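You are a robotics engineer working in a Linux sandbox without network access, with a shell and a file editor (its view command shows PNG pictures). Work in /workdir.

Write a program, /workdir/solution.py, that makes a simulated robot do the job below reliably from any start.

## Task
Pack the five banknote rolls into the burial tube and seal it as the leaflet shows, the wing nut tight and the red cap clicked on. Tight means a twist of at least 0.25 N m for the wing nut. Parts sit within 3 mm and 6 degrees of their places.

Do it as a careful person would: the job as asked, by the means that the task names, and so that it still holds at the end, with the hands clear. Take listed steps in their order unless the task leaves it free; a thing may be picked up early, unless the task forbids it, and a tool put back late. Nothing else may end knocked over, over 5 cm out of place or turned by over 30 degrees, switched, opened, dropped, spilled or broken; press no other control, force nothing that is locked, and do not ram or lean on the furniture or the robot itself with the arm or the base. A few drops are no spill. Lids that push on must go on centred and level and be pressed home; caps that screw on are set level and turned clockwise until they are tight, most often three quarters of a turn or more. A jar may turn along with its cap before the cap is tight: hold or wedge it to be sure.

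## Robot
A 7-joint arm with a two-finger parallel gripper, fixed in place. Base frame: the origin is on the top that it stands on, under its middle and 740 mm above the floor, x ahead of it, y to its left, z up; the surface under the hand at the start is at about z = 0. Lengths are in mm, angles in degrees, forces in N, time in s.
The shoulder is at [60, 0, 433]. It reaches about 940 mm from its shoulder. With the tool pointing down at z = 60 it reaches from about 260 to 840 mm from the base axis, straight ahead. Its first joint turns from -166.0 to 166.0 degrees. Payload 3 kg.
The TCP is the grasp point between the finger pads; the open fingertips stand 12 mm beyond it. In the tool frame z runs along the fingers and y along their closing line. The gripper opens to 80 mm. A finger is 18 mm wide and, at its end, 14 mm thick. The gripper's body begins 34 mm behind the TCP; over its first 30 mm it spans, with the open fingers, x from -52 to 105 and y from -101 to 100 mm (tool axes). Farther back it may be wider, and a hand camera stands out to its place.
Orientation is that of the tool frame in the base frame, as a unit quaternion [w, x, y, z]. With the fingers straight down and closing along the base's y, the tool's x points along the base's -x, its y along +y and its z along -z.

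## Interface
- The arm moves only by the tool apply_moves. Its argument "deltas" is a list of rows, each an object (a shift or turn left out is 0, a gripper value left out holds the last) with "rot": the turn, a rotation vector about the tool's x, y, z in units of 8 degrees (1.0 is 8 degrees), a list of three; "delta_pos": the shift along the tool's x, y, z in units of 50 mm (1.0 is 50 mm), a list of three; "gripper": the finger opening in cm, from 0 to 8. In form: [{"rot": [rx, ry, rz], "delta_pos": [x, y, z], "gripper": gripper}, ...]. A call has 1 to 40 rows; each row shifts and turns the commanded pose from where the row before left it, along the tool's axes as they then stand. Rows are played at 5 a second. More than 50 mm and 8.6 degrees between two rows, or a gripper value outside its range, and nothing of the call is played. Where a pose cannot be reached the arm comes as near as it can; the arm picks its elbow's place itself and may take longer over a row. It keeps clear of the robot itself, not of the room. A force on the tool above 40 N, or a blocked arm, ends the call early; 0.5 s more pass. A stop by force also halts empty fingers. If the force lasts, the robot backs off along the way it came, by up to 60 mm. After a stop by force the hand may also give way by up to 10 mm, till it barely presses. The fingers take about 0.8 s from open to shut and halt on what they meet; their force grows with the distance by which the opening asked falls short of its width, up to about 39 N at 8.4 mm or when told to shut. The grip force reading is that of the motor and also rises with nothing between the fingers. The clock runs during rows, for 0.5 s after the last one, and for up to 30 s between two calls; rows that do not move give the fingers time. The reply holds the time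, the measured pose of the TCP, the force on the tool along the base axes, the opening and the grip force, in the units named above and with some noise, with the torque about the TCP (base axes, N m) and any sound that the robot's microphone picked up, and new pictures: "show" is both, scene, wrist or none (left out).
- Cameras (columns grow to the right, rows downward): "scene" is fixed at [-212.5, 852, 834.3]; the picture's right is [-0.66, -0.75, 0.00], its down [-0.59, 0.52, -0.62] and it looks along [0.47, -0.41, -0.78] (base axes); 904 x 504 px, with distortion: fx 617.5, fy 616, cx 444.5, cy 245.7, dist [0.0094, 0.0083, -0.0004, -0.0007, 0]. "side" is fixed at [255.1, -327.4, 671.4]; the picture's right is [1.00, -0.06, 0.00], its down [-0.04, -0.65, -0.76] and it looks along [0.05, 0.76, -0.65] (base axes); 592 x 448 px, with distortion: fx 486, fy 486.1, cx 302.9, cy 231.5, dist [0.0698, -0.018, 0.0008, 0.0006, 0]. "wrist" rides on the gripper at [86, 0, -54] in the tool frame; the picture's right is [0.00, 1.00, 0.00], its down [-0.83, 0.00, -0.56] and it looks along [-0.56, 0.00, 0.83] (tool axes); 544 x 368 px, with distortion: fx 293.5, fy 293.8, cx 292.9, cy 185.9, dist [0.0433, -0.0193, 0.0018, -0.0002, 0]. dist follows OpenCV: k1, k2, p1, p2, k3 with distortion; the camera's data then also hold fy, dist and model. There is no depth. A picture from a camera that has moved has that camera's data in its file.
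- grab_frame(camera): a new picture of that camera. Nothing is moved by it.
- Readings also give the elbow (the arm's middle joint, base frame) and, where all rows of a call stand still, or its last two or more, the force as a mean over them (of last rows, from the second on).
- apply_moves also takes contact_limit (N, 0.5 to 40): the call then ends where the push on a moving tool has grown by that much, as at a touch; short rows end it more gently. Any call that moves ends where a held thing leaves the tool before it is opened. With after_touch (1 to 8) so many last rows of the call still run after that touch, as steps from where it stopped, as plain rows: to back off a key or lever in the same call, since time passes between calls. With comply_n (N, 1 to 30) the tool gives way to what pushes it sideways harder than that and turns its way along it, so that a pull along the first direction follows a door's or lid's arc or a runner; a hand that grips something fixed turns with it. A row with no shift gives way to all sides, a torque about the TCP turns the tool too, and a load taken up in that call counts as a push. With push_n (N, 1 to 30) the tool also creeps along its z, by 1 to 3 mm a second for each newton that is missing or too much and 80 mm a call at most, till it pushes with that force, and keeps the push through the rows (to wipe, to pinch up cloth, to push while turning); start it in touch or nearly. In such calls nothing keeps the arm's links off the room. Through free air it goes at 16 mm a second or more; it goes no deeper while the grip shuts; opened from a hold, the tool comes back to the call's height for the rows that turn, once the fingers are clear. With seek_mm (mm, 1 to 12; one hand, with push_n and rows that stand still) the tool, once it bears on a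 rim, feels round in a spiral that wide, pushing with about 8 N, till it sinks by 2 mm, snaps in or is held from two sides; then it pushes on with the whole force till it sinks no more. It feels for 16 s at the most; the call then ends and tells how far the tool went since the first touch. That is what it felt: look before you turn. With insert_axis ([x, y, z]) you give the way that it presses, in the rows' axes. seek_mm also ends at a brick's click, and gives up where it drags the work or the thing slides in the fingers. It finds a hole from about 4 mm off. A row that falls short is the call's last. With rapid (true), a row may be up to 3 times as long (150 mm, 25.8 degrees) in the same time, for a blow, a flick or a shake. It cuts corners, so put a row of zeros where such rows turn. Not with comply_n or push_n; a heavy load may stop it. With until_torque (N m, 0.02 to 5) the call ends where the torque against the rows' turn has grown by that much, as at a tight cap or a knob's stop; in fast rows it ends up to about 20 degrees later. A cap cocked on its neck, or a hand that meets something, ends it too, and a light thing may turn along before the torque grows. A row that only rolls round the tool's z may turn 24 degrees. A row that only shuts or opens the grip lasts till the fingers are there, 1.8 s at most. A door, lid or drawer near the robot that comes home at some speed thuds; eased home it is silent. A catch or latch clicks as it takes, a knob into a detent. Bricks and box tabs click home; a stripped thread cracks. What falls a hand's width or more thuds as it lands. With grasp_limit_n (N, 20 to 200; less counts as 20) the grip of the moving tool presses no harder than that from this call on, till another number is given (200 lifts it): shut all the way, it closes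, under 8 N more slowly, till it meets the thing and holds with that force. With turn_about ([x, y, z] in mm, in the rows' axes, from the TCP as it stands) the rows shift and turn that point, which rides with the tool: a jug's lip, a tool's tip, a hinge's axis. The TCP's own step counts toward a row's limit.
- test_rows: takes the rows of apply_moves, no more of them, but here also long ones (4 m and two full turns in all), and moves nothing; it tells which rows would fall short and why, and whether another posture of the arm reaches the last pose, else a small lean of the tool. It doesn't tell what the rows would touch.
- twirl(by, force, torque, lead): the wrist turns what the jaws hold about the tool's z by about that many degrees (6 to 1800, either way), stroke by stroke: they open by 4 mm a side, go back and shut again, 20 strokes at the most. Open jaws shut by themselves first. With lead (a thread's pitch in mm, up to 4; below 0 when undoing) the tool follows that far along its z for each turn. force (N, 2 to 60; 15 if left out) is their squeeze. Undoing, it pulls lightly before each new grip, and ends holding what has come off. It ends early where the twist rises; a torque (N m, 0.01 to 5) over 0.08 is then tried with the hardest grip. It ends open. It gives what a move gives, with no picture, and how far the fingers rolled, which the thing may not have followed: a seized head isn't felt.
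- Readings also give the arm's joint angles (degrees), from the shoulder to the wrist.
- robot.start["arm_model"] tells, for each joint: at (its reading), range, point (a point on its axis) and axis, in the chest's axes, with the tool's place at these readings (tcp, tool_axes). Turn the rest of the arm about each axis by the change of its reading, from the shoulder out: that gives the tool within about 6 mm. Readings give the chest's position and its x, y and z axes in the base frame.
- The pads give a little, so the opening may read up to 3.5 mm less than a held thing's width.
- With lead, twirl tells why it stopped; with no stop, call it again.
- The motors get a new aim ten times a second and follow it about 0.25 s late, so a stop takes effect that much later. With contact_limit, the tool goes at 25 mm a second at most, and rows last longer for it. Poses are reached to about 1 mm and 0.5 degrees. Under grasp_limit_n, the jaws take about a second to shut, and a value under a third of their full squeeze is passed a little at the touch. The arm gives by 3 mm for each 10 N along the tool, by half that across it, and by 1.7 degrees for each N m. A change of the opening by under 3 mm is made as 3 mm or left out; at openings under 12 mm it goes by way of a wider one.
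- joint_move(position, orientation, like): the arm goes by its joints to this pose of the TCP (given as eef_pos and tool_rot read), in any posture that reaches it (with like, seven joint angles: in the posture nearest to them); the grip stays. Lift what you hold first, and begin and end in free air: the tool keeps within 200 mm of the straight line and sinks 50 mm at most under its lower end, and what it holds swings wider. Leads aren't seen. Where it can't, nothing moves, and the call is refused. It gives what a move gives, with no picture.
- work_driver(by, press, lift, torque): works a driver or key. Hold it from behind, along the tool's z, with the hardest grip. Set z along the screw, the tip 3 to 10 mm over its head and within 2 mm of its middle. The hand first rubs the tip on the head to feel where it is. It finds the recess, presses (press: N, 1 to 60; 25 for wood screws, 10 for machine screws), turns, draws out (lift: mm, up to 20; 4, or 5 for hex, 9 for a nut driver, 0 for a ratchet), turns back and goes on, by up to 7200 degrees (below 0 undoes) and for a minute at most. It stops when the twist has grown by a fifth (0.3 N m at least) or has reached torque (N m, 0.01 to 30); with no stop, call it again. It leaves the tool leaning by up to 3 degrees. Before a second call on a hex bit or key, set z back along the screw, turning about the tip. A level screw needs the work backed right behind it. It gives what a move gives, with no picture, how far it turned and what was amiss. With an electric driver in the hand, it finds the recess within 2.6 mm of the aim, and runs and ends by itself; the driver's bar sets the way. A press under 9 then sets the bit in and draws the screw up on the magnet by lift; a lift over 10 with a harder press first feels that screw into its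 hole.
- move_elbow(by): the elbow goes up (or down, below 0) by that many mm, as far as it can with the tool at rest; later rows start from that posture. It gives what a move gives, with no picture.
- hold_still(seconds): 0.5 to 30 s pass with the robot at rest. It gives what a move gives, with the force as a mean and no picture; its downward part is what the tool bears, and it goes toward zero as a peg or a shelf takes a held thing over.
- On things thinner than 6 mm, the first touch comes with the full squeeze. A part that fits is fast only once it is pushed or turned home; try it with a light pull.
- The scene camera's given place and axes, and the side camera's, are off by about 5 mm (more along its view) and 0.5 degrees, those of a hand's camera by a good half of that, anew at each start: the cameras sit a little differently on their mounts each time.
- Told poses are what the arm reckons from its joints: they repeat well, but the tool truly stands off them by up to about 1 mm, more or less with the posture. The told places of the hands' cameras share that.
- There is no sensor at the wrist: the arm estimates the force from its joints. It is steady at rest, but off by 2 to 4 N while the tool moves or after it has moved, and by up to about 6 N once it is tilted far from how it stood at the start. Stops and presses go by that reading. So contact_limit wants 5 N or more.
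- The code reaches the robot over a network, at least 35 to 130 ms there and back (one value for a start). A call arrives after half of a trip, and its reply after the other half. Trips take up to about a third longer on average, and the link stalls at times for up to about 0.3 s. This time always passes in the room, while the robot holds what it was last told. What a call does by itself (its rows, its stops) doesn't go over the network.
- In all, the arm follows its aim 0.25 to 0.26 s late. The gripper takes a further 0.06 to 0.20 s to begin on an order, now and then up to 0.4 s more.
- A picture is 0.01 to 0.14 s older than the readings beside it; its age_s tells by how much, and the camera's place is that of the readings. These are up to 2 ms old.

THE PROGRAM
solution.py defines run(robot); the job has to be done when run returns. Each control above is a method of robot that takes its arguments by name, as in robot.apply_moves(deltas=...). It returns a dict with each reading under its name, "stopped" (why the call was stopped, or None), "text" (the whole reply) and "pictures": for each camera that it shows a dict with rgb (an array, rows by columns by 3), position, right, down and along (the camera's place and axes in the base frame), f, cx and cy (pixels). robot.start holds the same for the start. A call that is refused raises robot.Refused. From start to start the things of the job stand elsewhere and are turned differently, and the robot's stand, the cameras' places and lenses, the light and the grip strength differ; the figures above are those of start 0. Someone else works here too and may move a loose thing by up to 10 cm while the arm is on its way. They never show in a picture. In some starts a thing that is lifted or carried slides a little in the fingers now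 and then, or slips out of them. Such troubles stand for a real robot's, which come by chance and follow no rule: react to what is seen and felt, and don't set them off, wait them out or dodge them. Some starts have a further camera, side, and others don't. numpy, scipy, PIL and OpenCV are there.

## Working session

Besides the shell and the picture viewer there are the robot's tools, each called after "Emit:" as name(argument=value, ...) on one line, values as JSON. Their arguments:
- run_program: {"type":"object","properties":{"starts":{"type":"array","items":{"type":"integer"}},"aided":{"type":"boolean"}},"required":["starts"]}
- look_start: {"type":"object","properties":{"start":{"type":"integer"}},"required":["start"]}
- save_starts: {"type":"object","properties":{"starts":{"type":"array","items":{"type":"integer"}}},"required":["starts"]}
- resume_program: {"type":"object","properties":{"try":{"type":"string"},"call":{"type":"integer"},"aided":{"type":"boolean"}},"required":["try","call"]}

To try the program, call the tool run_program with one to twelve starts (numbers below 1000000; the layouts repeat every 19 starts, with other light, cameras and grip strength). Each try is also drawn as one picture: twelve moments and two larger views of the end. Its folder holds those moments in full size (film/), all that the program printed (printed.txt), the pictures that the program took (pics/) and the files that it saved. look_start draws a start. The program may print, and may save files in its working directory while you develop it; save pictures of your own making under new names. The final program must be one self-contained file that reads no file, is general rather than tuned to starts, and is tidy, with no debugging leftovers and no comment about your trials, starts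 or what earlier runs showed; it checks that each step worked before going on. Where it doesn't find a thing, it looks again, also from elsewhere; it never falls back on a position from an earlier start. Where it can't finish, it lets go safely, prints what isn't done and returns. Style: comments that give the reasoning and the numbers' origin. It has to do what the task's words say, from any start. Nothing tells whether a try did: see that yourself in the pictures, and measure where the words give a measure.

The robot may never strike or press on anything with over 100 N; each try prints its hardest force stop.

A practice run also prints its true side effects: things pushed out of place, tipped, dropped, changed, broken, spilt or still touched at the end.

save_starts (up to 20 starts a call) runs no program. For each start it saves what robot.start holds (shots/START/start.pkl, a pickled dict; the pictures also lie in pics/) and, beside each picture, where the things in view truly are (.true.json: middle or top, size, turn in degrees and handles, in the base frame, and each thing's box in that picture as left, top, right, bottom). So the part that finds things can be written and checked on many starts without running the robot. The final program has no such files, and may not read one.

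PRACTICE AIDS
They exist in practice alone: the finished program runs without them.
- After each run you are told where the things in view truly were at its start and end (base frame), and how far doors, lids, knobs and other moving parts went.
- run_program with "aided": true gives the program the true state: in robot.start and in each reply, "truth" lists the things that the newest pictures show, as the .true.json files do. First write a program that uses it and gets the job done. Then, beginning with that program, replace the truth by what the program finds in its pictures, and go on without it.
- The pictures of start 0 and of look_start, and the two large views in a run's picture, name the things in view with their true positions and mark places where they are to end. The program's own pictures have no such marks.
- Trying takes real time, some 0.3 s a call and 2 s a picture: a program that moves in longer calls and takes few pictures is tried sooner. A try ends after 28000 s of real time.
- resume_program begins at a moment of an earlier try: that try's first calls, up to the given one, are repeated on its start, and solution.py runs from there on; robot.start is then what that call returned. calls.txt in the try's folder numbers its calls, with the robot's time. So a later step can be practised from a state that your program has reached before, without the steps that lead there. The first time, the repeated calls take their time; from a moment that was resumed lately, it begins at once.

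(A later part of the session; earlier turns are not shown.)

Emit:
run_program(starts=[126,127,128,129,130,131,132,133,134,135,136,137])

```text
start 126: the program ran to its end; ended at 773 s after 391 calls; force stops 0; side effects: none; picture: runs/033_start126/film.png
truly, at the start (base frame, mm): seal ring middle [388.0, 160.0, 17.0], turned -90.0 degrees; drying puck middle [218.0, 70.0, 15.0], turned -90.0 degrees; roll carrier middle [240.0, 170.0, 32.0], turned -90.0 degrees; orange banknote roll middle [208.0, 296.0, 41.0], turned 88.0 degrees; orange banknote roll middle [286.0, 394.0, 12.0], turned 0.0 degrees; orange banknote roll middle [342.0, 318.0, 41.0], turned -40.0 degrees; orange banknote roll middle [196.0, 344.0, 41.0], turned 3.0 degrees; orange banknote roll middle [440.0, 342.0, 41.0], turned -27.0 degrees; drain pipe middle [388.0, -160.0, 63.0], turned -90.0 degrees; tube lid middle [240.0, -175.0, 24.0], turned -90.0 degrees; sealing washer middle [413.0, -295.0, 13.0], turned -90.0 degrees; wing nut middle [393.0, -349.0, 19.0], turned -113.0 degrees; rod cap middle [480.0, -265.0, 7.0], turned 0.0 degrees; burial tube leaflet middle [582.0, 17.0, 133.0], turned -89.0 degrees; tube foot middle [348.0, 0.0, 101.0], turned -90.0 degrees; green parts board middle [318.0, 0.0, 8.0], turned -90.0 degrees
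truly, at the end (base frame, mm): seal ring middle [348.0, 0.0, 21.0], turned -132.0 degrees; drying puck middle [348.0, 0.0, 39.0], turned -100.0 degrees; roll carrier middle [445.0, 27.0, 41.0], turned -87.0 degrees; orange banknote roll middle [208.0, 296.0, 41.0], turned 88.0 degrees; orange banknote roll middle [286.0, 394.0, 12.0], turned 0.0 degrees; orange banknote roll middle [342.0, 318.0, 41.0], turned -40.0 degrees; orange banknote roll middle [196.0, 344.0, 41.0], turned 3.0 degrees; orange banknote roll middle [440.0, 342.0, 41.0], turned -27.0 degrees; drain pipe middle [388.0, -160.0, 63.0], turned -90.0 degrees; tube lid middle [240.0, -175.0, 24.0], turned -90.0 degrees; sealing washer middle [413.0, -295.0, 13.0], turned -90.0 degrees; wing nut middle [393.0, -349.0, 19.0], turned -113.0 degrees; rod cap middle [480.0, -265.0, 7.0], turned 0.0 degrees; tube foot middle [348.0, 0.0, 101.0], turned -90.0 degrees; burial tube leaflet middle [582.0, 17.0, 133.0], turned -89.0 degrees; green parts board middle [318.0, 0.0, 8.0], turned -90.0 degrees
Trouble with the carrier: the arm was stopped on its way (the held thing left the tool; the commanded pose is now the measured one).
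The carrier is not on the table; it may have got to its place after all.
The carrier is not yet as it should be.
The carrier is not on the table; it may have got to its place after all.
The carrier is not yet as it should be.
The carrier is not on the table; it may have got to its place after all.
The carrier is not yet as it should be.
The carrier is not on the table; it may have got to its place after all.
The carrier is not yet as it should be.
The carrier is not on the table; it may have got to its place after all.
The carrier is not yet as it should be.
The carrier is not on the table; it may have got to its place after all.
The carrier is not yet as it should be.
Stopped: seven attempts with the carrier failed. Not done: put the carrier on, put the roll on, put the roll on, put the roll on, put the roll on, put the roll on, square the carrier, put the pipe on, put the lid on, put the washer on, put the nut on, tighten the nut, put the cap on, click the cap home.

start 127: the program ran to its end; ended at 847 s after 400 calls; force stops 0; side effects: none; picture: runs/033_start127/film.png
truly, at the start (base frame, mm): seal ring middle [388.0, -40.0, 17.0], turned -90.0 degrees; drying puck middle [218.0, -130.0, 15.0], turned -90.0 degrees; roll carrier middle [240.0, -30.0, 32.0], turned -90.0 degrees; orange banknote roll middle [428.0, 95.0, 41.0], turned -90.0 degrees; orange banknote roll middle [398.0, 139.0, 41.0], turned -93.0 degrees; orange banknote roll middle [356.0, 196.0, 12.0], turned 179.0 degrees; orange banknote roll middle [307.0, 130.0, 41.0], turned 85.0 degrees; orange banknote roll middle [525.0, 63.0, 12.0], turned -80.0 degrees; drain pipe middle [388.0, -360.0, 63.0], turned -90.0 degrees; tube lid middle [240.0, -375.0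, 24.0], turned -90.0 degrees; sealing washer middle [375.0, -539.0, 13.0], turned -90.0 degrees; wing nut middle [294.0, -528.0, 19.0], turned 148.0 degrees; rod cap middle [265.0, -595.0, 8.0], turned -52.0 degrees; burial tube leaflet middle [583.0, -200.0, 133.0], turned -90.0 degrees; tube foot middle [348.0, -200.0, 101.0], turned -90.0 degrees; green parts board middle [318.0, -200.0, 8.0], turned -90.0 degrees
truly, at the end (base frame, mm): seal ring middle [349.0, -201.0, 21.0], turned -162.0 degrees; drying puck middle [349.0, -200.0, 39.0], turned -70.0 degrees; roll carrier middle [348.0, -200.0, 70.0], turned -89.0 degrees; orange banknote roll middle [321.0, -221.0, 83.0], turned 159.0 degrees; orange banknote roll middle [319.0, -180.0, 83.0], turned -66.0 degrees; orange banknote roll middle [359.0, -233.0, 83.0], turned -105.0 degrees; orange banknote roll middle [358.0, -166.0, 83.0], turned 84.0 degrees; orange banknote roll middle [382.0, -199.0, 83.0], turned 152.0 degrees; drain pipe middle [348.0, -200.0, 79.0], turned -138.0 degrees; tube lid middle [349.0, -200.0, 140.0], turned -110.0 degrees; sealing washer middle [348.0, -201.0, 160.0], turned -69.0 degrees; wing nut middle [349.0, -201.0, 176.0], turned 136.0 degrees; rod cap middle [349.0, -201.0, 197.0], turned -50.0 degrees; tube foot middle [349.0, -201.0, 101.0], turned -90.0 degrees; green parts board middle [318.0, -200.0, 8.0], turned -90.0 degrees; burial tube leaflet middle [583.0, -200.0, 133.0], turned -90.0 degrees
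The nut resists with 0.50 N m.
The cap has clicked.
The tube is packed and sealed.

start 128: the program ran to its end; ended at 932 s after 466 calls; force stops 0; side effects: none; picture: runs/033_start128/film.png
truly, at the start (base frame, mm): seal ring middle [388.0, 210.0, 17.0], turned -90.0 degrees; drying puck middle [218.0, 120.0, 15.0], turned -90.0 degrees; roll carrier middle [240.0, 220.0, 32.0], turned -90.0 degrees; orange banknote roll middle [115.0, 348.0, 12.0], turned 90.0 degrees; orange banknote roll middle [467.0, 295.0, 41.0], turned 12.0 degrees; orange banknote roll middle [346.0, 351.0, 41.0], turned 34.0 degrees; orange banknote roll middle [399.0, 382.0, 41.0], turned 80.0 degrees; orange banknote roll middle [285.0, 434.0, 12.0], turned -7.0 degrees; drain pipe middle [397.0, -97.0, 63.0], turned -17.0 degrees; tube lid middle [240.0, -125.0, 24.0], turned -90.0 degrees; sealing washer middle [267.0, -299.0, 13.0], turned -157.0 degrees; wing nut middle [402.0, -248.0, 19.0], turned 84.0 degrees; rod cap middle [454.0, -268.0, 15.0], turned -97.0 degrees; burial tube leaflet middle [583.0, 50.0, 133.0], turned -90.0 degrees; tube foot middle [348.0, 50.0, 101.0], turned -90.0 degrees; green parts board middle [318.0, 50.0, 8.0], turned -90.0 degrees
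truly, at the end (base frame, mm): seal ring middle [349.0, 50.0, 21.0], turned -120.0 degrees; drying puck middle [348.0, 51.0, 39.0], turned 78.0 degrees; roll carrier middle [347.0, 50.0, 70.0], turned -91.0 degrees; orange banknote roll middle [382.0, 49.0, 83.0], turned 32.0 degrees; orange banknote roll middle [358.0, 16.0, 83.0], turned -91.0 degrees; orange banknote roll middle [319.0, 71.0, 83.0], turned 75.0 degrees; orange banknote roll middle [319.0, 31.0, 83.0], turned -59.0 degrees; orange banknote roll middle [359.0, 82.0, 83.0], turned 150.0 degrees; drain pipe middle [348.0, 50.0, 79.0], turned -9.0 degrees; tube lid middle [348.0, 49.0, 140.0], turned -51.0 degrees; sealing washer middle [348.0, 50.0, 160.0], turned -102.0 degrees; wing nut middle [348.0, 50.0, 176.0], turned 141.0 degrees; rod cap middle [348.0, 50.0, 197.0], turned 48.0 degrees; tube foot middle [348.0, 50.0, 101.0], turned -91.0 degrees; green parts board middle [318.0, 50.0, 8.0], turned -90.0 degrees; burial tube leaflet middle [583.0, 50.0, 133.0], turned -90.0 degrees
Trouble with the puck: the hand did not arrive (stopped in row 6: the held thing left the tool; the commanded pose is now the measured one).
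Trouble with the carrier: the hand did not arrive (stopped in row 7: the held thing left the tool; the commanded pose is now the measured one).
Trouble with the nut: the arm was stopped on its way (the held thing left the tool; the commanded pose is now the measured one).
The nut resists with 0.52 N m.
The cap has clicked.
The tube is packed and sealed.

start 129: the program ran to its end; ended at 876 s after 410 calls; force stops 0; side effects: none; picture: runs/033_start129/film.png
truly, at the start (base frame, mm): seal ring middle [388.0, 460.0, 17.0], turned -90.0 degrees; drying puck middle [218.0, 370.0, 15.0], turned -90.0 degrees; roll carrier middle [240.0, 470.0, 32.0], turned -90.0 degrees; orange banknote roll middle [524.0, 559.0, 12.0], turned -85.0 degrees; orange banknote roll middle [339.0, 618.0, 41.0], turned 91.0 degrees; orange banknote roll middle [437.0, 640.0, 41.0], turned -133.0 degrees; orange banknote roll middle [209.0, 641.0, 41.0], turned -139.0 degrees; orange banknote roll middle [278.0, 644.0, 41.0], turned 106.0 degrees; drain pipe middle [395.0, 114.0, 63.0], turned 93.0 degrees; tube lid middle [240.0, 125.0, 24.0], turned -90.0 degrees; sealing washer middle [447.0, -2.0, 13.0], turned -109.0 degrees; wing nut middle [283.0, -26.0, 19.0], turned 21.0 degrees; rod cap middle [405.0, -34.0, 16.0], turned -50.0 degrees; tube foot middle [348.0, 300.0, 101.0], turned -90.0 degrees; green parts board middle [318.0, 300.0, 8.0], turned -90.0 degrees; burial tube leaflet middle [582.0, 290.0, 133.0], turned -90.0 degrees
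truly, at the end (base frame, mm): seal ring middle [348.0, 300.0, 21.0], turned -140.0 degrees; drying puck middle [348.0, 301.0, 39.0], turned -99.0 degrees; roll carrier middle [348.0, 300.0, 70.0], turned -90.0 degrees; orange banknote roll middle [358.0, 332.0, 83.0], turned -143.0 degrees; orange banknote roll middle [358.0, 267.0, 83.0], turned -176.0 degrees; orange banknote roll middle [383.0, 300.0, 83.0], turned 89.0 degrees; orange banknote roll middle [318.0, 279.0, 83.0], turned -53.0 degrees; orange banknote roll middle [319.0, 320.0, 83.0], turned -52.0 degrees; drain pipe middle [348.0, 300.0, 79.0], turned 125.0 degrees; tube lid middle [348.0, 300.0, 140.0], turned -79.0 degrees; sealing washer middle [348.0, 300.0, 160.0], turned -86.0 degrees; wing nut middle [348.0, 300.0, 176.0], turned 43.0 degrees; rod cap middle [348.0, 300.0, 197.0], turned 28.0 degrees; tube foot middle [348.0, 300.0, 101.0], turned -90.0 degrees; green parts board middle [318.0, 300.0, 8.0], turned -90.0 degrees; burial tube leaflet middle [582.0, 290.0, 133.0], turned -90.0 degrees
Trouble with the puck: the puck is not where it was.
Trouble with the roll: the roll is not where it was.
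The nut resists with 0.52 N m.
The cap has clicked.
The tube is packed and sealed.

start 130: the program ran to its end; ended at 922 s after 449 calls; force stops 0; side effects: none; picture: runs/033_start130/film.png
truly, at the start (base frame, mm): seal ring middle [388.0, 110.0, 17.0], turned -90.0 degrees; drying puck middle [218.0, 20.0, 15.0], turned -90.0 degrees; roll carrier middle [240.0, 120.0, 32.0], turned -90.0 degrees; orange banknote roll middle [461.0, 275.0, 41.0], turned 17.0 degrees; orange banknote roll middle [465.0, 229.0, 41.0], turned 133.0 degrees; orange banknote roll middle [331.0, 333.0, 12.0], turned 179.0 degrees; orange banknote roll middle [283.0, 338.0, 12.0], turned 178.0 degrees; orange banknote roll middle [206.0, 341.0, 12.0], turned 177.0 degrees; drain pipe middle [366.0, -183.0, 63.0], turned -90.0 degrees; tube lid middle [240.0, -225.0, 24.0], turned -90.0 degrees; sealing washer middle [197.0, -411.0, 9.0], turned 156.0 degrees; wing nut middle [223.0, -356.0, 19.0], turned 15.0 degrees; rod cap middle [435.0, -395.0, 16.0], turned 26.0 degrees; tube foot middle [348.0, -50.0, 101.0], turned -90.0 degrees; green parts board middle [318.0, -50.0, 8.0], turned -90.0 degrees; burial tube leaflet middle [583.0, -50.0, 133.0], turned -90.0 degrees
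truly, at the end (base frame, mm): seal ring middle [348.0, -50.0, 21.0], turned -160.0 degrees; drying puck middle [348.0, -50.0, 39.0], turned 114.0 degrees; roll carrier middle [348.0, -50.0, 70.0], turned -91.0 degrees; orange banknote roll middle [320.0, -29.0, 83.0], turned 58.0 degrees; orange banknote roll middle [320.0, -71.0, 83.0], turned 2.0 degrees; orange banknote roll middle [383.0, -51.0, 83.0], turned -158.0 degrees; orange banknote roll middle [359.0, -83.0, 83.0], turned 150.0 degrees; orange banknote roll middle [359.0, -17.0, 83.0], turned -7.0 degrees; drain pipe middle [348.0, -50.0, 79.0], turned -52.0 degrees; tube lid middle [348.0, -49.0, 140.0], turned -51.0 degrees; sealing washer middle [347.0, -50.0, 160.0], turned -125.0 degrees; wing nut middle [348.0, -50.0, 176.0], turned 27.0 degrees; rod cap middle [348.0, -50.0, 197.0], turned -56.0 degrees; tube foot middle [348.0, -50.0, 101.0], turned -91.0 degrees; green parts board middle [318.0, -50.0, 8.0], turned -90.0 degrees; burial tube leaflet middle [583.0, -50.0, 133.0], turned -90.0 degrees
Trouble with the puck: the puck is not where it was.
The nut resists with 0.83 N m.
The cap has clicked.
The tube is packed and sealed.

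start 131: the program ran to its end; ended at 878 s after 429 calls; force stops 0; side effects: none; picture: runs/033_start131/film.png
truly, at the start (base frame, mm): seal ring middle [388.0, 210.0, 17.0], turned -90.0 degrees; drying puck middle [238.0, 55.0, 15.0], turned -80.0 degrees; roll carrier middle [240.0, 220.0, 32.0], turned -90.0 degrees; orange banknote roll middle [415.0, 458.0, 33.0], turned -127.0 degrees; orange banknote roll middle [512.0, 308.0, 12.0], turned -88.0 degrees; orange banknote roll middle [242.0, 387.0, 41.0], turned 23.0 degrees; orange banknote roll middle [263.0, 345.0, 41.0], turned -90.0 degrees; orange banknote roll middle [135.0, 436.0, 12.0], turned 43.0 degrees; drain pipe middle [394.0, -140.0, 63.0], turned -69.0 degrees; tube lid middle [240.0, -125.0, 24.0], turned -90.0 degrees; sealing washer middle [426.0, -304.0, 11.0], turned 13.0 degrees; wing nut middle [191.0, -290.0, 19.0], turned 140.0 degrees; rod cap middle [349.0, -289.0, 16.0], turned 123.0 degrees; burial tube leaflet middle [583.0, 50.0, 133.0], turned -90.0 degrees; tube foot middle [348.0, 50.0, 101.0], turned -90.0 degrees; green parts board middle [318.0, 50.0, 8.0], turned -90.0 degrees
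truly, at the end (base frame, mm): seal ring middle [348.0, 50.0, 21.0], turned -121.0 degrees; drying puck middle [348.0, 50.0, 39.0], turned -40.0 degrees; roll carrier middle [349.0, 50.0, 70.0], turned -90.0 degrees; orange banknote roll middle [360.0, 17.0, 83.0], turned 152.0 degrees; orange banknote roll middle [383.0, 49.0, 83.0], turned 89.0 degrees; orange banknote roll middle [321.0, 28.0, 83.0], turned -97.0 degrees; orange banknote roll middle [320.0, 71.0, 83.0], turned -48.0 degrees; orange banknote roll middle [358.0, 83.0, 83.0], turned 53.0 degrees; drain pipe middle [348.0, 50.0, 79.0], turned -67.0 degrees; tube lid middle [349.0, 49.0, 140.0], turned -60.0 degrees; sealing washer middle [348.0, 51.0, 160.0], turned -58.0 degrees; wing nut middle [348.0, 50.0, 176.0], turned -143.0 degrees; rod cap middle [348.0, 50.0, 197.0], turned -34.0 degrees; tube foot middle [348.0, 50.0, 101.0], turned -91.0 degrees; green parts board middle [318.0, 50.0, 8.0], turned -90.0 degrees; burial tube leaflet middle [583.0, 50.0, 133.0], turned -90.0 degrees
Trouble with the roll: the roll is not where it was.
The nut resists with 0.52 N m.
The cap has clicked.
The tube is packed and sealed.

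start 132: the program ran to its end; ended at 874 s after 419 calls; force stops 0; side effects: none; picture: runs/033_start132/film.png
truly, at the start (base frame, mm): seal ring middle [388.0, 160.0, 17.0], turned -90.0 degrees; drying puck middle [234.0, -36.0, 15.0], turned 87.0 degrees; roll carrier middle [240.0, 170.0, 32.0], turned -90.0 degrees; orange banknote roll middle [341.0, 314.0, 41.0], turned 0.0 degrees; orange banknote roll middle [215.0, 402.0, 12.0], turned -167.0 degrees; orange banknote roll middle [397.0, 340.0, 41.0], turned 169.0 degrees; orange banknote roll middle [263.0, 295.0, 41.0], turned -90.0 degrees; orange banknote roll middle [308.0, 397.0, 12.0], turned -176.0 degrees; drain pipe middle [388.0, -160.0, 63.0], turned -90.0 degrees; tube lid middle [240.0, -175.0, 24.0], turned -90.0 degrees; sealing washer middle [420.0, -338.0, 13.0], turned -51.0 degrees; wing nut middle [362.0, -331.0, 19.0], turned 76.0 degrees; rod cap middle [198.0, -334.0, 15.0], turned 66.0 degrees; burial tube leaflet middle [580.0, -46.0, 133.0], turned -90.0 degrees; tube foot middle [348.0, 0.0, 101.0], turned -90.0 degrees; green parts board middle [318.0, 0.0, 8.0], turned -90.0 degrees
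truly, at the end (base frame, mm): seal ring middle [348.0, 0.0, 21.0], turned -112.0 degrees; drying puck middle [348.0, 0.0, 39.0], turned 115.0 degrees; roll carrier middle [348.0, 0.0, 70.0], turned -91.0 degrees; orange banknote roll middle [320.0, -20.0, 83.0], turned 160.0 degrees; orange banknote roll middle [358.0, -33.0, 83.0], turned 107.0 degrees; orange banknote roll middle [321.0, 21.0, 83.0], turned -90.0 degrees; orange banknote roll middle [360.0, 34.0, 83.0], turned 51.0 degrees; drain pipe middle [348.0, 1.0, 79.0], turned -30.0 degrees; tube lid middle [348.0, 1.0, 140.0], turned -60.0 degrees; sealing washer middle [347.0, 0.0, 160.0], turned -7.0 degrees; wing nut middle [348.0, 0.0, 176.0], turned 26.0 degrees; rod cap middle [348.0, 0.0, 197.0], turned -12.0 degrees; tube foot middle [348.0, 0.0, 101.0], turned -91.0 degrees; green parts board middle [318.0, 0.0, 8.0], turned -90.0 degrees; burial tube leaflet middle [580.0, -46.0, 133.0], turned -90.0 degrees
Trouble with the roll: the roll is not where it was.
Trouble with the roll: the arm was stopped on its way (the held thing left the tool; the commanded pose is now the measured one).
The nut resists with 0.61 N m.
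The cap has clicked.
The tube is packed and sealed.

start 133: the program ran to its end; ended at 859 s after 417 calls; force stops 1, the hardest at 40 N; side effects: none; picture: runs/033_start133/film.png
truly, at the start (base frame, mm): seal ring middle [388.0, 560.0, 17.0], turned -90.0 degrees; drying puck middle [218.0, 470.0, 15.0], turned -90.0 degrees; roll carrier middle [240.0, 570.0, 32.0], turned -90.0 degrees; orange banknote roll middle [397.0, 734.0, 41.0], turned 162.0 degrees; orange banknote roll middle [265.0, 740.0, 41.0], turned -1.0 degrees; orange banknote roll middle [318.0, 695.0, 41.0], turned -90.0 degrees; orange banknote roll middle [293.0, 787.0, 12.0], turned -174.0 degrees; orange banknote roll middle [123.0, 728.0, 12.0], turned -90.0 degrees; drain pipe middle [388.0, 240.0, 63.0], turned -90.0 degrees; tube lid middle [240.0, 225.0, 24.0], turned -90.0 degrees; sealing washer middle [393.0, 69.0, 13.0], turned -176.0 degrees; wing nut middle [322.0, 56.0, 19.0], turned -107.0 degrees; rod cap middle [450.0, 111.0, 16.0], turned -165.0 degrees; tube foot middle [348.0, 400.0, 101.0], turned -90.0 degrees; green parts board middle [318.0, 400.0, 8.0], turned -90.0 degrees; burial tube leaflet middle [583.0, 400.0, 133.0], turned -90.0 degrees
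truly, at the end (base frame, mm): seal ring middle [348.0, 401.0, 21.0], turned -131.0 degrees; drying puck middle [348.0, 399.0, 39.0], turned -40.0 degrees; roll carrier middle [348.0, 399.0, 70.0], turned -91.0 degrees; orange banknote roll middle [320.0, 420.0, 83.0], turned -48.0 degrees; orange banknote roll middle [358.0, 366.0, 83.0], turned 89.0 degrees; orange banknote roll middle [319.0, 380.0, 83.0], turned 39.0 degrees; orange banknote roll middle [359.0, 432.0, 83.0], turned 81.0 degrees; orange banknote roll middle [383.0, 399.0, 83.0], turned 39.0 degrees; drain pipe middle [348.0, 400.0, 79.0], turned -131.0 degrees; tube lid middle [347.0, 400.0, 140.0], turned -141.0 degrees; sealing washer middle [348.0, 400.0, 160.0], turned -145.0 degrees; wing nut middle [348.0, 400.0, 176.0], turned -156.0 degrees; rod cap middle [348.0, 400.0, 197.0], turned 97.0 degrees; tube foot middle [348.0, 400.0, 101.0], turned -91.0 degrees; green parts board middle [318.0, 400.0, 8.0], turned -90.0 degrees; burial tube leaflet middle [583.0, 400.0, 133.0], turned -90.0 degrees
The nut resists with 0.89 N m.
Trouble with the cap: the arm was stopped on its way (the held thing left the tool; the commanded pose is now the measured one).
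The cap has clicked.
The tube is packed and sealed.

start 134: the program ran to its end; ended at 979 s after 447 calls; force stops 0; side effects: none; picture: runs/033_start134/film.png
truly, at the start (base frame, mm): seal ring middle [352.0, -197.0, 17.0], turned -135.0 degrees; drying puck middle [168.0, -153.0, 15.0], turned 51.0 degrees; roll carrier middle [255.0, -85.0, 32.0], turned -135.0 degrees; orange banknote roll middle [493.0, -230.0, 12.0], turned -140.0 degrees; orange banknote roll middle [437.0, -91.0, 41.0], turned -135.0 degrees; orange banknote roll middle [568.0, -177.0, 12.0], turned -133.0 degrees; orange banknote roll middle [255.0, 81.0, 12.0], turned -131.0 degrees; orange banknote roll middle [420.0, -16.0, 41.0], turned 52.0 degrees; drain pipe middle [96.0, -444.0, 63.0], turned -43.0 degrees; tube lid middle [11.0, -329.0, 24.0], turned -135.0 degrees; sealing washer middle [69.0, -563.0, 13.0], turned 126.0 degrees; wing nut middle [-23.0, -498.0, 19.0], turned 91.0 degrees; rod cap middle [-58.0, -566.0, 8.0], turned 1.0 degrees; burial tube leaflet middle [377.0, -447.0, 133.0], turned -135.0 degrees; tube foot middle [211.0, -281.0, 101.0], turned -135.0 degrees; green parts board middle [190.0, -260.0, 8.0], turned -135.0 degrees
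truly, at the end (base frame, mm): seal ring middle [211.0, -282.0, 21.0], turned 141.0 degrees; drying puck middle [210.0, -281.0, 39.0], turned -9.0 degrees; roll carrier middle [210.0, -281.0, 70.0], turned -136.0 degrees; orange banknote roll middle [194.0, -312.0, 83.0], turned -74.0 degrees; orange banknote roll middle [205.0, -246.0, 83.0], turned -81.0 degrees; orange banknote roll middle [241.0, -265.0, 83.0], turned 138.0 degrees; orange banknote roll middle [234.0, -306.0, 83.0], turned 153.0 degrees; orange banknote roll middle [175.0, -276.0, 83.0], turned -85.0 degrees; drain pipe middle [211.0, -282.0, 79.0], turned -20.0 degrees; tube lid middle [211.0, -281.0, 140.0], turned -91.0 degrees; sealing washer middle [211.0, -281.0, 160.0], turned 166.0 degrees; wing nut middle [211.0, -281.0, 176.0], turned 158.0 degrees; rod cap middle [211.0, -281.0, 197.0], turned -88.0 degrees; tube foot middle [211.0, -281.0, 101.0], turned -136.0 degrees; green parts board middle [189.0, -260.0, 8.0], turned -135.0 degrees; burial tube leaflet middle [377.0, -447.0, 133.0], turned -135.0 degrees
Trouble with the roll: the roll does not go down to its place.
Trouble with the roll: the roll does not go down to its place.
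The nut resists with 0.52 N m.
The cap has clicked.
The tube is packed and sealed.

start 135: the program ran to its end; ended at 883 s after 416 calls; force stops 0; side effects: none; picture: runs/033_start135/film.png
truly, at the start (base frame, mm): seal ring middle [388.0, 110.0, 17.0], turned -90.0 degrees; drying puck middle [241.0, -5.0, 15.0], turned -16.0 degrees; roll carrier middle [240.0, 120.0, 32.0], turned -90.0 degrees; orange banknote roll middle [270.0, 298.0, 41.0], turned 28.0 degrees; orange banknote roll middle [480.0, 310.0, 33.0], turned 94.0 degrees; orange banknote roll middle [500.0, 216.0, 12.0], turned 90.0 degrees; orange banknote roll middle [402.0, 288.0, 41.0], turned 91.0 degrees; orange banknote roll middle [184.0, 289.0, 41.0], turned 159.0 degrees; drain pipe middle [388.0, -210.0, 63.0], turned -90.0 degrees; tube lid middle [240.0, -225.0, 24.0], turned -90.0 degrees; sealing washer middle [443.0, -315.0, 13.0], turned 73.0 degrees; wing nut middle [204.0, -411.0, 11.0], turned 14.0 degrees; rod cap middle [464.0, -373.0, 16.0], turned -102.0 degrees; burial tube leaflet middle [583.0, -50.0, 133.0], turned -90.0 degrees; tube foot middle [348.0, -50.0, 101.0], turned -90.0 degrees; green parts board middle [318.0, -50.0, 8.0], turned -90.0 degrees
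truly, at the end (base frame, mm): seal ring middle [349.0, -50.0, 21.0], turned -159.0 degrees; drying puck middle [347.0, -50.0, 39.0], turned 115.0 degrees; roll carrier middle [347.0, -51.0, 70.0], turned -91.0 degrees; orange banknote roll middle [320.0, -30.0, 83.0], turned 57.0 degrees; orange banknote roll middle [358.0, -84.0, 83.0], turned 34.0 degrees; orange banknote roll middle [382.0, -51.0, 83.0], turned -123.0 degrees; orange banknote roll middle [359.0, -18.0, 83.0], turned 80.0 degrees; orange banknote roll middle [319.0, -71.0, 83.0], turned -1.0 degrees; drain pipe middle [348.0, -50.0, 79.0], turned -70.0 degrees; tube lid middle [348.0, -51.0, 140.0], turned -67.0 degrees; sealing washer middle [348.0, -51.0, 160.0], turned 118.0 degrees; wing nut middle [348.0, -50.0, 176.0], turned 48.0 degrees; rod cap middle [348.0, -50.0, 197.0], turned -101.0 degrees; tube foot middle [348.0, -50.0, 101.0], turned -90.0 degrees; green parts board middle [318.0, -50.0, 8.0], turned -90.0 degrees; burial tube leaflet middle [583.0, -50.0, 133.0], turned -90.0 degrees
Trouble with the lid: the lid is not where it was.
The nut resists with 0.58 N m.
The cap has clicked.
The tube is packed and sealed.

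start 136: the program ran to its end; ended at 866 s after 419 calls; force stops 0; side effects: none; picture: runs/033_start136/film.png
truly, at the start (base frame, mm): seal ring middle [388.0, 210.0, 17.0], turned -90.0 degrees; drying puck middle [236.0, 10.0, 15.0], turned -41.0 degrees; roll carrier middle [240.0, 220.0, 32.0], turned -90.0 degrees; orange banknote roll middle [509.0, 302.0, 12.0], turned 90.0 degrees; orange banknote roll middle [357.0, 386.0, 41.0], turned -147.0 degrees; orange banknote roll middle [294.0, 370.0, 41.0], turned -90.0 degrees; orange banknote roll middle [180.0, 371.0, 41.0], turned 57.0 degrees; orange banknote roll middle [240.0, 393.0, 41.0], turned 44.0 degrees; drain pipe middle [388.0, -110.0, 63.0], turned -90.0 degrees; tube lid middle [240.0, -125.0, 24.0], turned -90.0 degrees; sealing washer middle [290.0, -297.0, 13.0], turned -118.0 degrees; wing nut middle [197.0, -329.0, 8.0], turned 13.0 degrees; rod cap middle [433.0, -293.0, 16.0], turned 170.0 degrees; tube foot middle [348.0, 50.0, 101.0], turned -90.0 degrees; green parts board middle [318.0, 50.0, 8.0], turned -90.0 degrees; burial tube leaflet middle [583.0, 50.0, 133.0], turned -90.0 degrees
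truly, at the end (base frame, mm): seal ring middle [348.0, 50.0, 21.0], turned -120.0 degrees; drying puck middle [348.0, 50.0, 39.0], turned 151.0 degrees; roll carrier middle [347.0, 50.0, 70.0], turned -90.0 degrees; orange banknote roll middle [383.0, 50.0, 83.0], turned -56.0 degrees; orange banknote roll middle [319.0, 29.0, 83.0], turned 102.0 degrees; orange banknote roll middle [319.0, 71.0, 83.0], turned -50.0 degrees; orange banknote roll middle [358.0, 84.0, 83.0], turned 4.0 degrees; drain pipe middle [348.0, 50.0, 79.0], turned -69.0 degrees; tube lid middle [348.0, 50.0, 140.0], turned -40.0 degrees; sealing washer middle [348.0, 50.0, 160.0], turned -63.0 degrees; wing nut middle [348.0, 50.0, 176.0], turned 176.0 degrees; rod cap middle [348.0, 50.0, 197.0], turned -77.0 degrees; tube foot middle [348.0, 50.0, 101.0], turned -91.0 degrees; green parts board middle [318.0, 50.0, 8.0], turned -90.0 degrees; burial tube leaflet middle [583.0, 50.0, 133.0], turned -90.0 degrees
Trouble with the lid: the lid is not where it was.
The nut resists with 0.57 N m.
The cap has clicked.
The tube is packed and sealed.

start 137: the program ran to its end; ended at 1002 s after 473 calls; force stops 0; side effects: none; picture: runs/033_start137/film.png
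truly, at the start (base frame, mm): seal ring middle [388.0, 160.0, 17.0], turned -90.0 degrees; drying puck middle [226.0, -51.0, 15.0], turned 175.0 degrees; roll carrier middle [240.0, 170.0, 32.0], turned -90.0 degrees; orange banknote roll middle [286.0, 392.0, 12.0], turned -8.0 degrees; orange banknote roll middle [373.0, 295.0, 41.0], turned -90.0 degrees; orange banknote roll middle [318.0, 295.0, 41.0], turned -90.0 degrees; orange banknote roll middle [361.0, 349.0, 41.0], turned -147.0 degrees; orange banknote roll middle [377.0, 398.0, 12.0], turned 2.0 degrees; drain pipe middle [375.0, -185.0, 63.0], turned 9.0 degrees; tube lid middle [240.0, -175.0, 24.0], turned -90.0 degrees; sealing washer middle [387.0, -295.0, 13.0], turned -113.0 degrees; wing nut middle [495.0, -330.0, 9.0], turned 85.0 degrees; rod cap middle [209.0, -385.0, 7.0], turned -1.0 degrees
truly, at the end (base frame, mm): seal ring middle [348.0, 0.0, 21.0], turned -131.0 degrees; drying puck middle [347.0, 0.0, 39.0], turned -162.0 degrees; roll carrier middle [348.0, 1.0, 70.0], turned -90.0 degrees; orange banknote roll middle [359.0, 33.0, 83.0], turned -165.0 degrees; orange banknote roll middle [320.0, -20.0, 83.0], turned 126.0 degrees; orange banknote roll middle [359.0, -32.0, 83.0], turned -30.0 degrees; orange banknote roll middle [320.0, 21.0, 83.0], turned -107.0 degrees; orange banknote roll middle [384.0, 1.0, 83.0], turned 78.0 degrees; drain pipe middle [348.0, 1.0, 79.0], turned 8.0 degrees; tube lid middle [347.0, 0.0, 140.0], turned -51.0 degrees; sealing washer middle [347.0, 0.0, 160.0], turned -80.0 degrees; wing nut middle [348.0, 0.0, 176.0], turned 170.0 degrees; rod cap middle [348.0, 0.0, 197.0], turned 64.0 degrees; tube foot middle [348.0, 0.0, 101.0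], turned -91.0 degrees; green parts board middle [318.0, 0.0, 8.0], turned -90.0 degrees; burial tube leaflet middle [583.0, 0.0, 133.0], turned -90.0 degrees
Trouble with the roll: the hand did not arrive (stopped in row 7: the held thing left the tool; the commanded pose is now the measured one).
Trouble with the roll: the hand did not arrive (stopped in row 5: the held thing left the tool; the commanded pose is now the measured one).
Trouble with the nut: the hand did not arrive (stopped in row 8: the held thing left the tool; the commanded pose is now the measured one).
The nut resists with 0.89 N m.
The cap has clicked.
The tube is packed and sealed.
```

View /workdir/runs/033_start126/film.png

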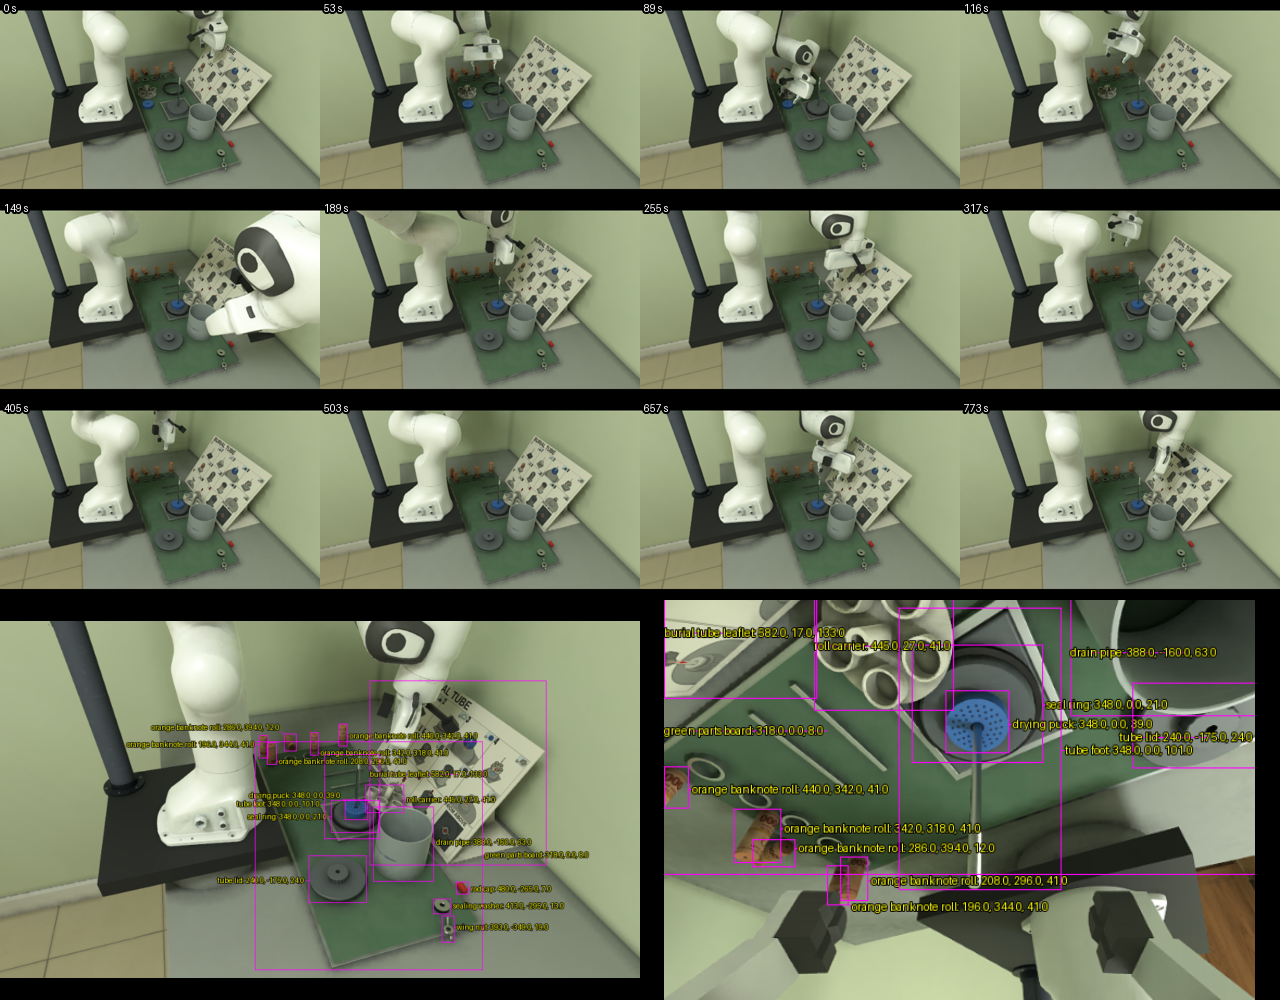

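```bash
cd /workdir && ls runs/033_start126 runs/033_start126/film && ls runs/033_start126/pics | head -80 && cut -c1-220 runs/033_start126/calls.txt | sed -n 40,100p
```

```text
runs/033_start126:
calls.txt
film
film.png
pics
printed.txt
solution.py

runs/033_start126/film:
00_0s.png
01_53s.png
02_89s.png
03_116s.png
04_149s.png
05_189s.png
06_255s.png
07_317s.png
08_405s.png
09_503s.png
10_657s.png
11_773s.png
000_scene.json
000_scene.png
000_side.json
000_side.png
000_wrist.json
000_wrist.png
002_wrist.json
002_wrist.png
004_wrist.json
004_wrist.png
007_wrist.json
007_wrist.png
009_wrist.json
009_wrist.png
012_wrist.json
012_wrist.png
014_wrist.json
014_wrist.png
017_wrist.json
017_wrist.png
019_wrist.json
019_wrist.png
022_wrist.json
022_wrist.png
024_wrist.json
024_wrist.png
031_wrist.json
031_wrist.png
034_wrist.json
034_wrist.png
040_wrist.json
040_wrist.png
044_wrist.json
044_wrist.png
046_wrist.json
046_wrist.png
055_wrist.json
055_wrist.png
058_wrist.json
058_wrist.png
064_wrist.json
064_wrist.png
068_wrist.json
068_wrist.png
070_wrist.json
070_wrist.png
081_wrist.json
081_wrist.png
083_wrist.json
083_wrist.png
086_wrist.json
086_wrist.png
088_wrist.json
088_wrist.png
090_wrist.json
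090_wrist.png
093_wrist.json
093_wrist.png
095_wrist.json
095_wrist.png
098_wrist.json
098_wrist.png
100_wrist.json
100_wrist.png
103_wrist.json
103_wrist.png
105_wrist.json
105_wrist.png
108_wrist.json
108_wrist.png
110_wrist.json
110_wrist.png
112_wrist.json
112_wrist.png
115_wrist.json
115_wrist.png
117_wrist.json
117_wrist.png
119_wrist.json
119_wrist.png
40 90.7 s apply_moves
41 92.2 s apply_moves
42 94.2 s apply_moves
43 95.9 s joint_move
44 97.3 s joint_move
45 98.1 s apply_moves
46 99.7 s apply_moves
47 100.5 s apply_moves
48 101.5 s apply_moves
49 107.7 s apply_moves
50 109.1 s apply_moves
51 110.7 s apply_moves
52 111.9 s apply_moves
53 115.7 s joint_move
54 117.0 s joint_move
55 117.7 s apply_moves
56 118.8 s apply_moves
57 119.6 s apply_moves
58 120.9 s apply_moves
59 122.7 s apply_moves
60 123.9 s apply_moves
61 125.9 s apply_moves
62 127.6 s joint_move
63 128.6 s apply_moves
64 129.7 s apply_moves
65 131.2 s joint_move
66 131.9 s apply_moves
67 135.5 s joint_move
68 136.2 s apply_moves
69 139.7 s joint_move
70 140.5 s apply_moves
71 142.0 s joint_move
72 142.8 s apply_moves
73 145.8 s joint_move
74 146.6 s apply_moves
75 148.5 s joint_move
76 149.3 s apply_moves
77 154.8 s joint_move
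78 155.6 s apply_moves
79 159.0 s joint_move
80 159.8 s apply_moves
81 163.3 s joint_move
82 164.1 s apply_moves
83 168.0 s joint_move
84 168.8 s apply_moves
85 172.9 s joint_move
86 173.7 s apply_moves
87 177.4 s joint_move
88 178.2 s apply_moves
89 182.2 s joint_move
90 183.0 s apply_moves
91 184.5 s joint_move
92 185.3 s apply_moves
93 189.1 s joint_move
94 189.9 s apply_moves
95 192.1 s joint_move
96 192.9 s apply_moves
97 195.9 s joint_move
98 196.6 s apply_moves
99 202.1 s joint_move
100 202.9 s apply_moves
```

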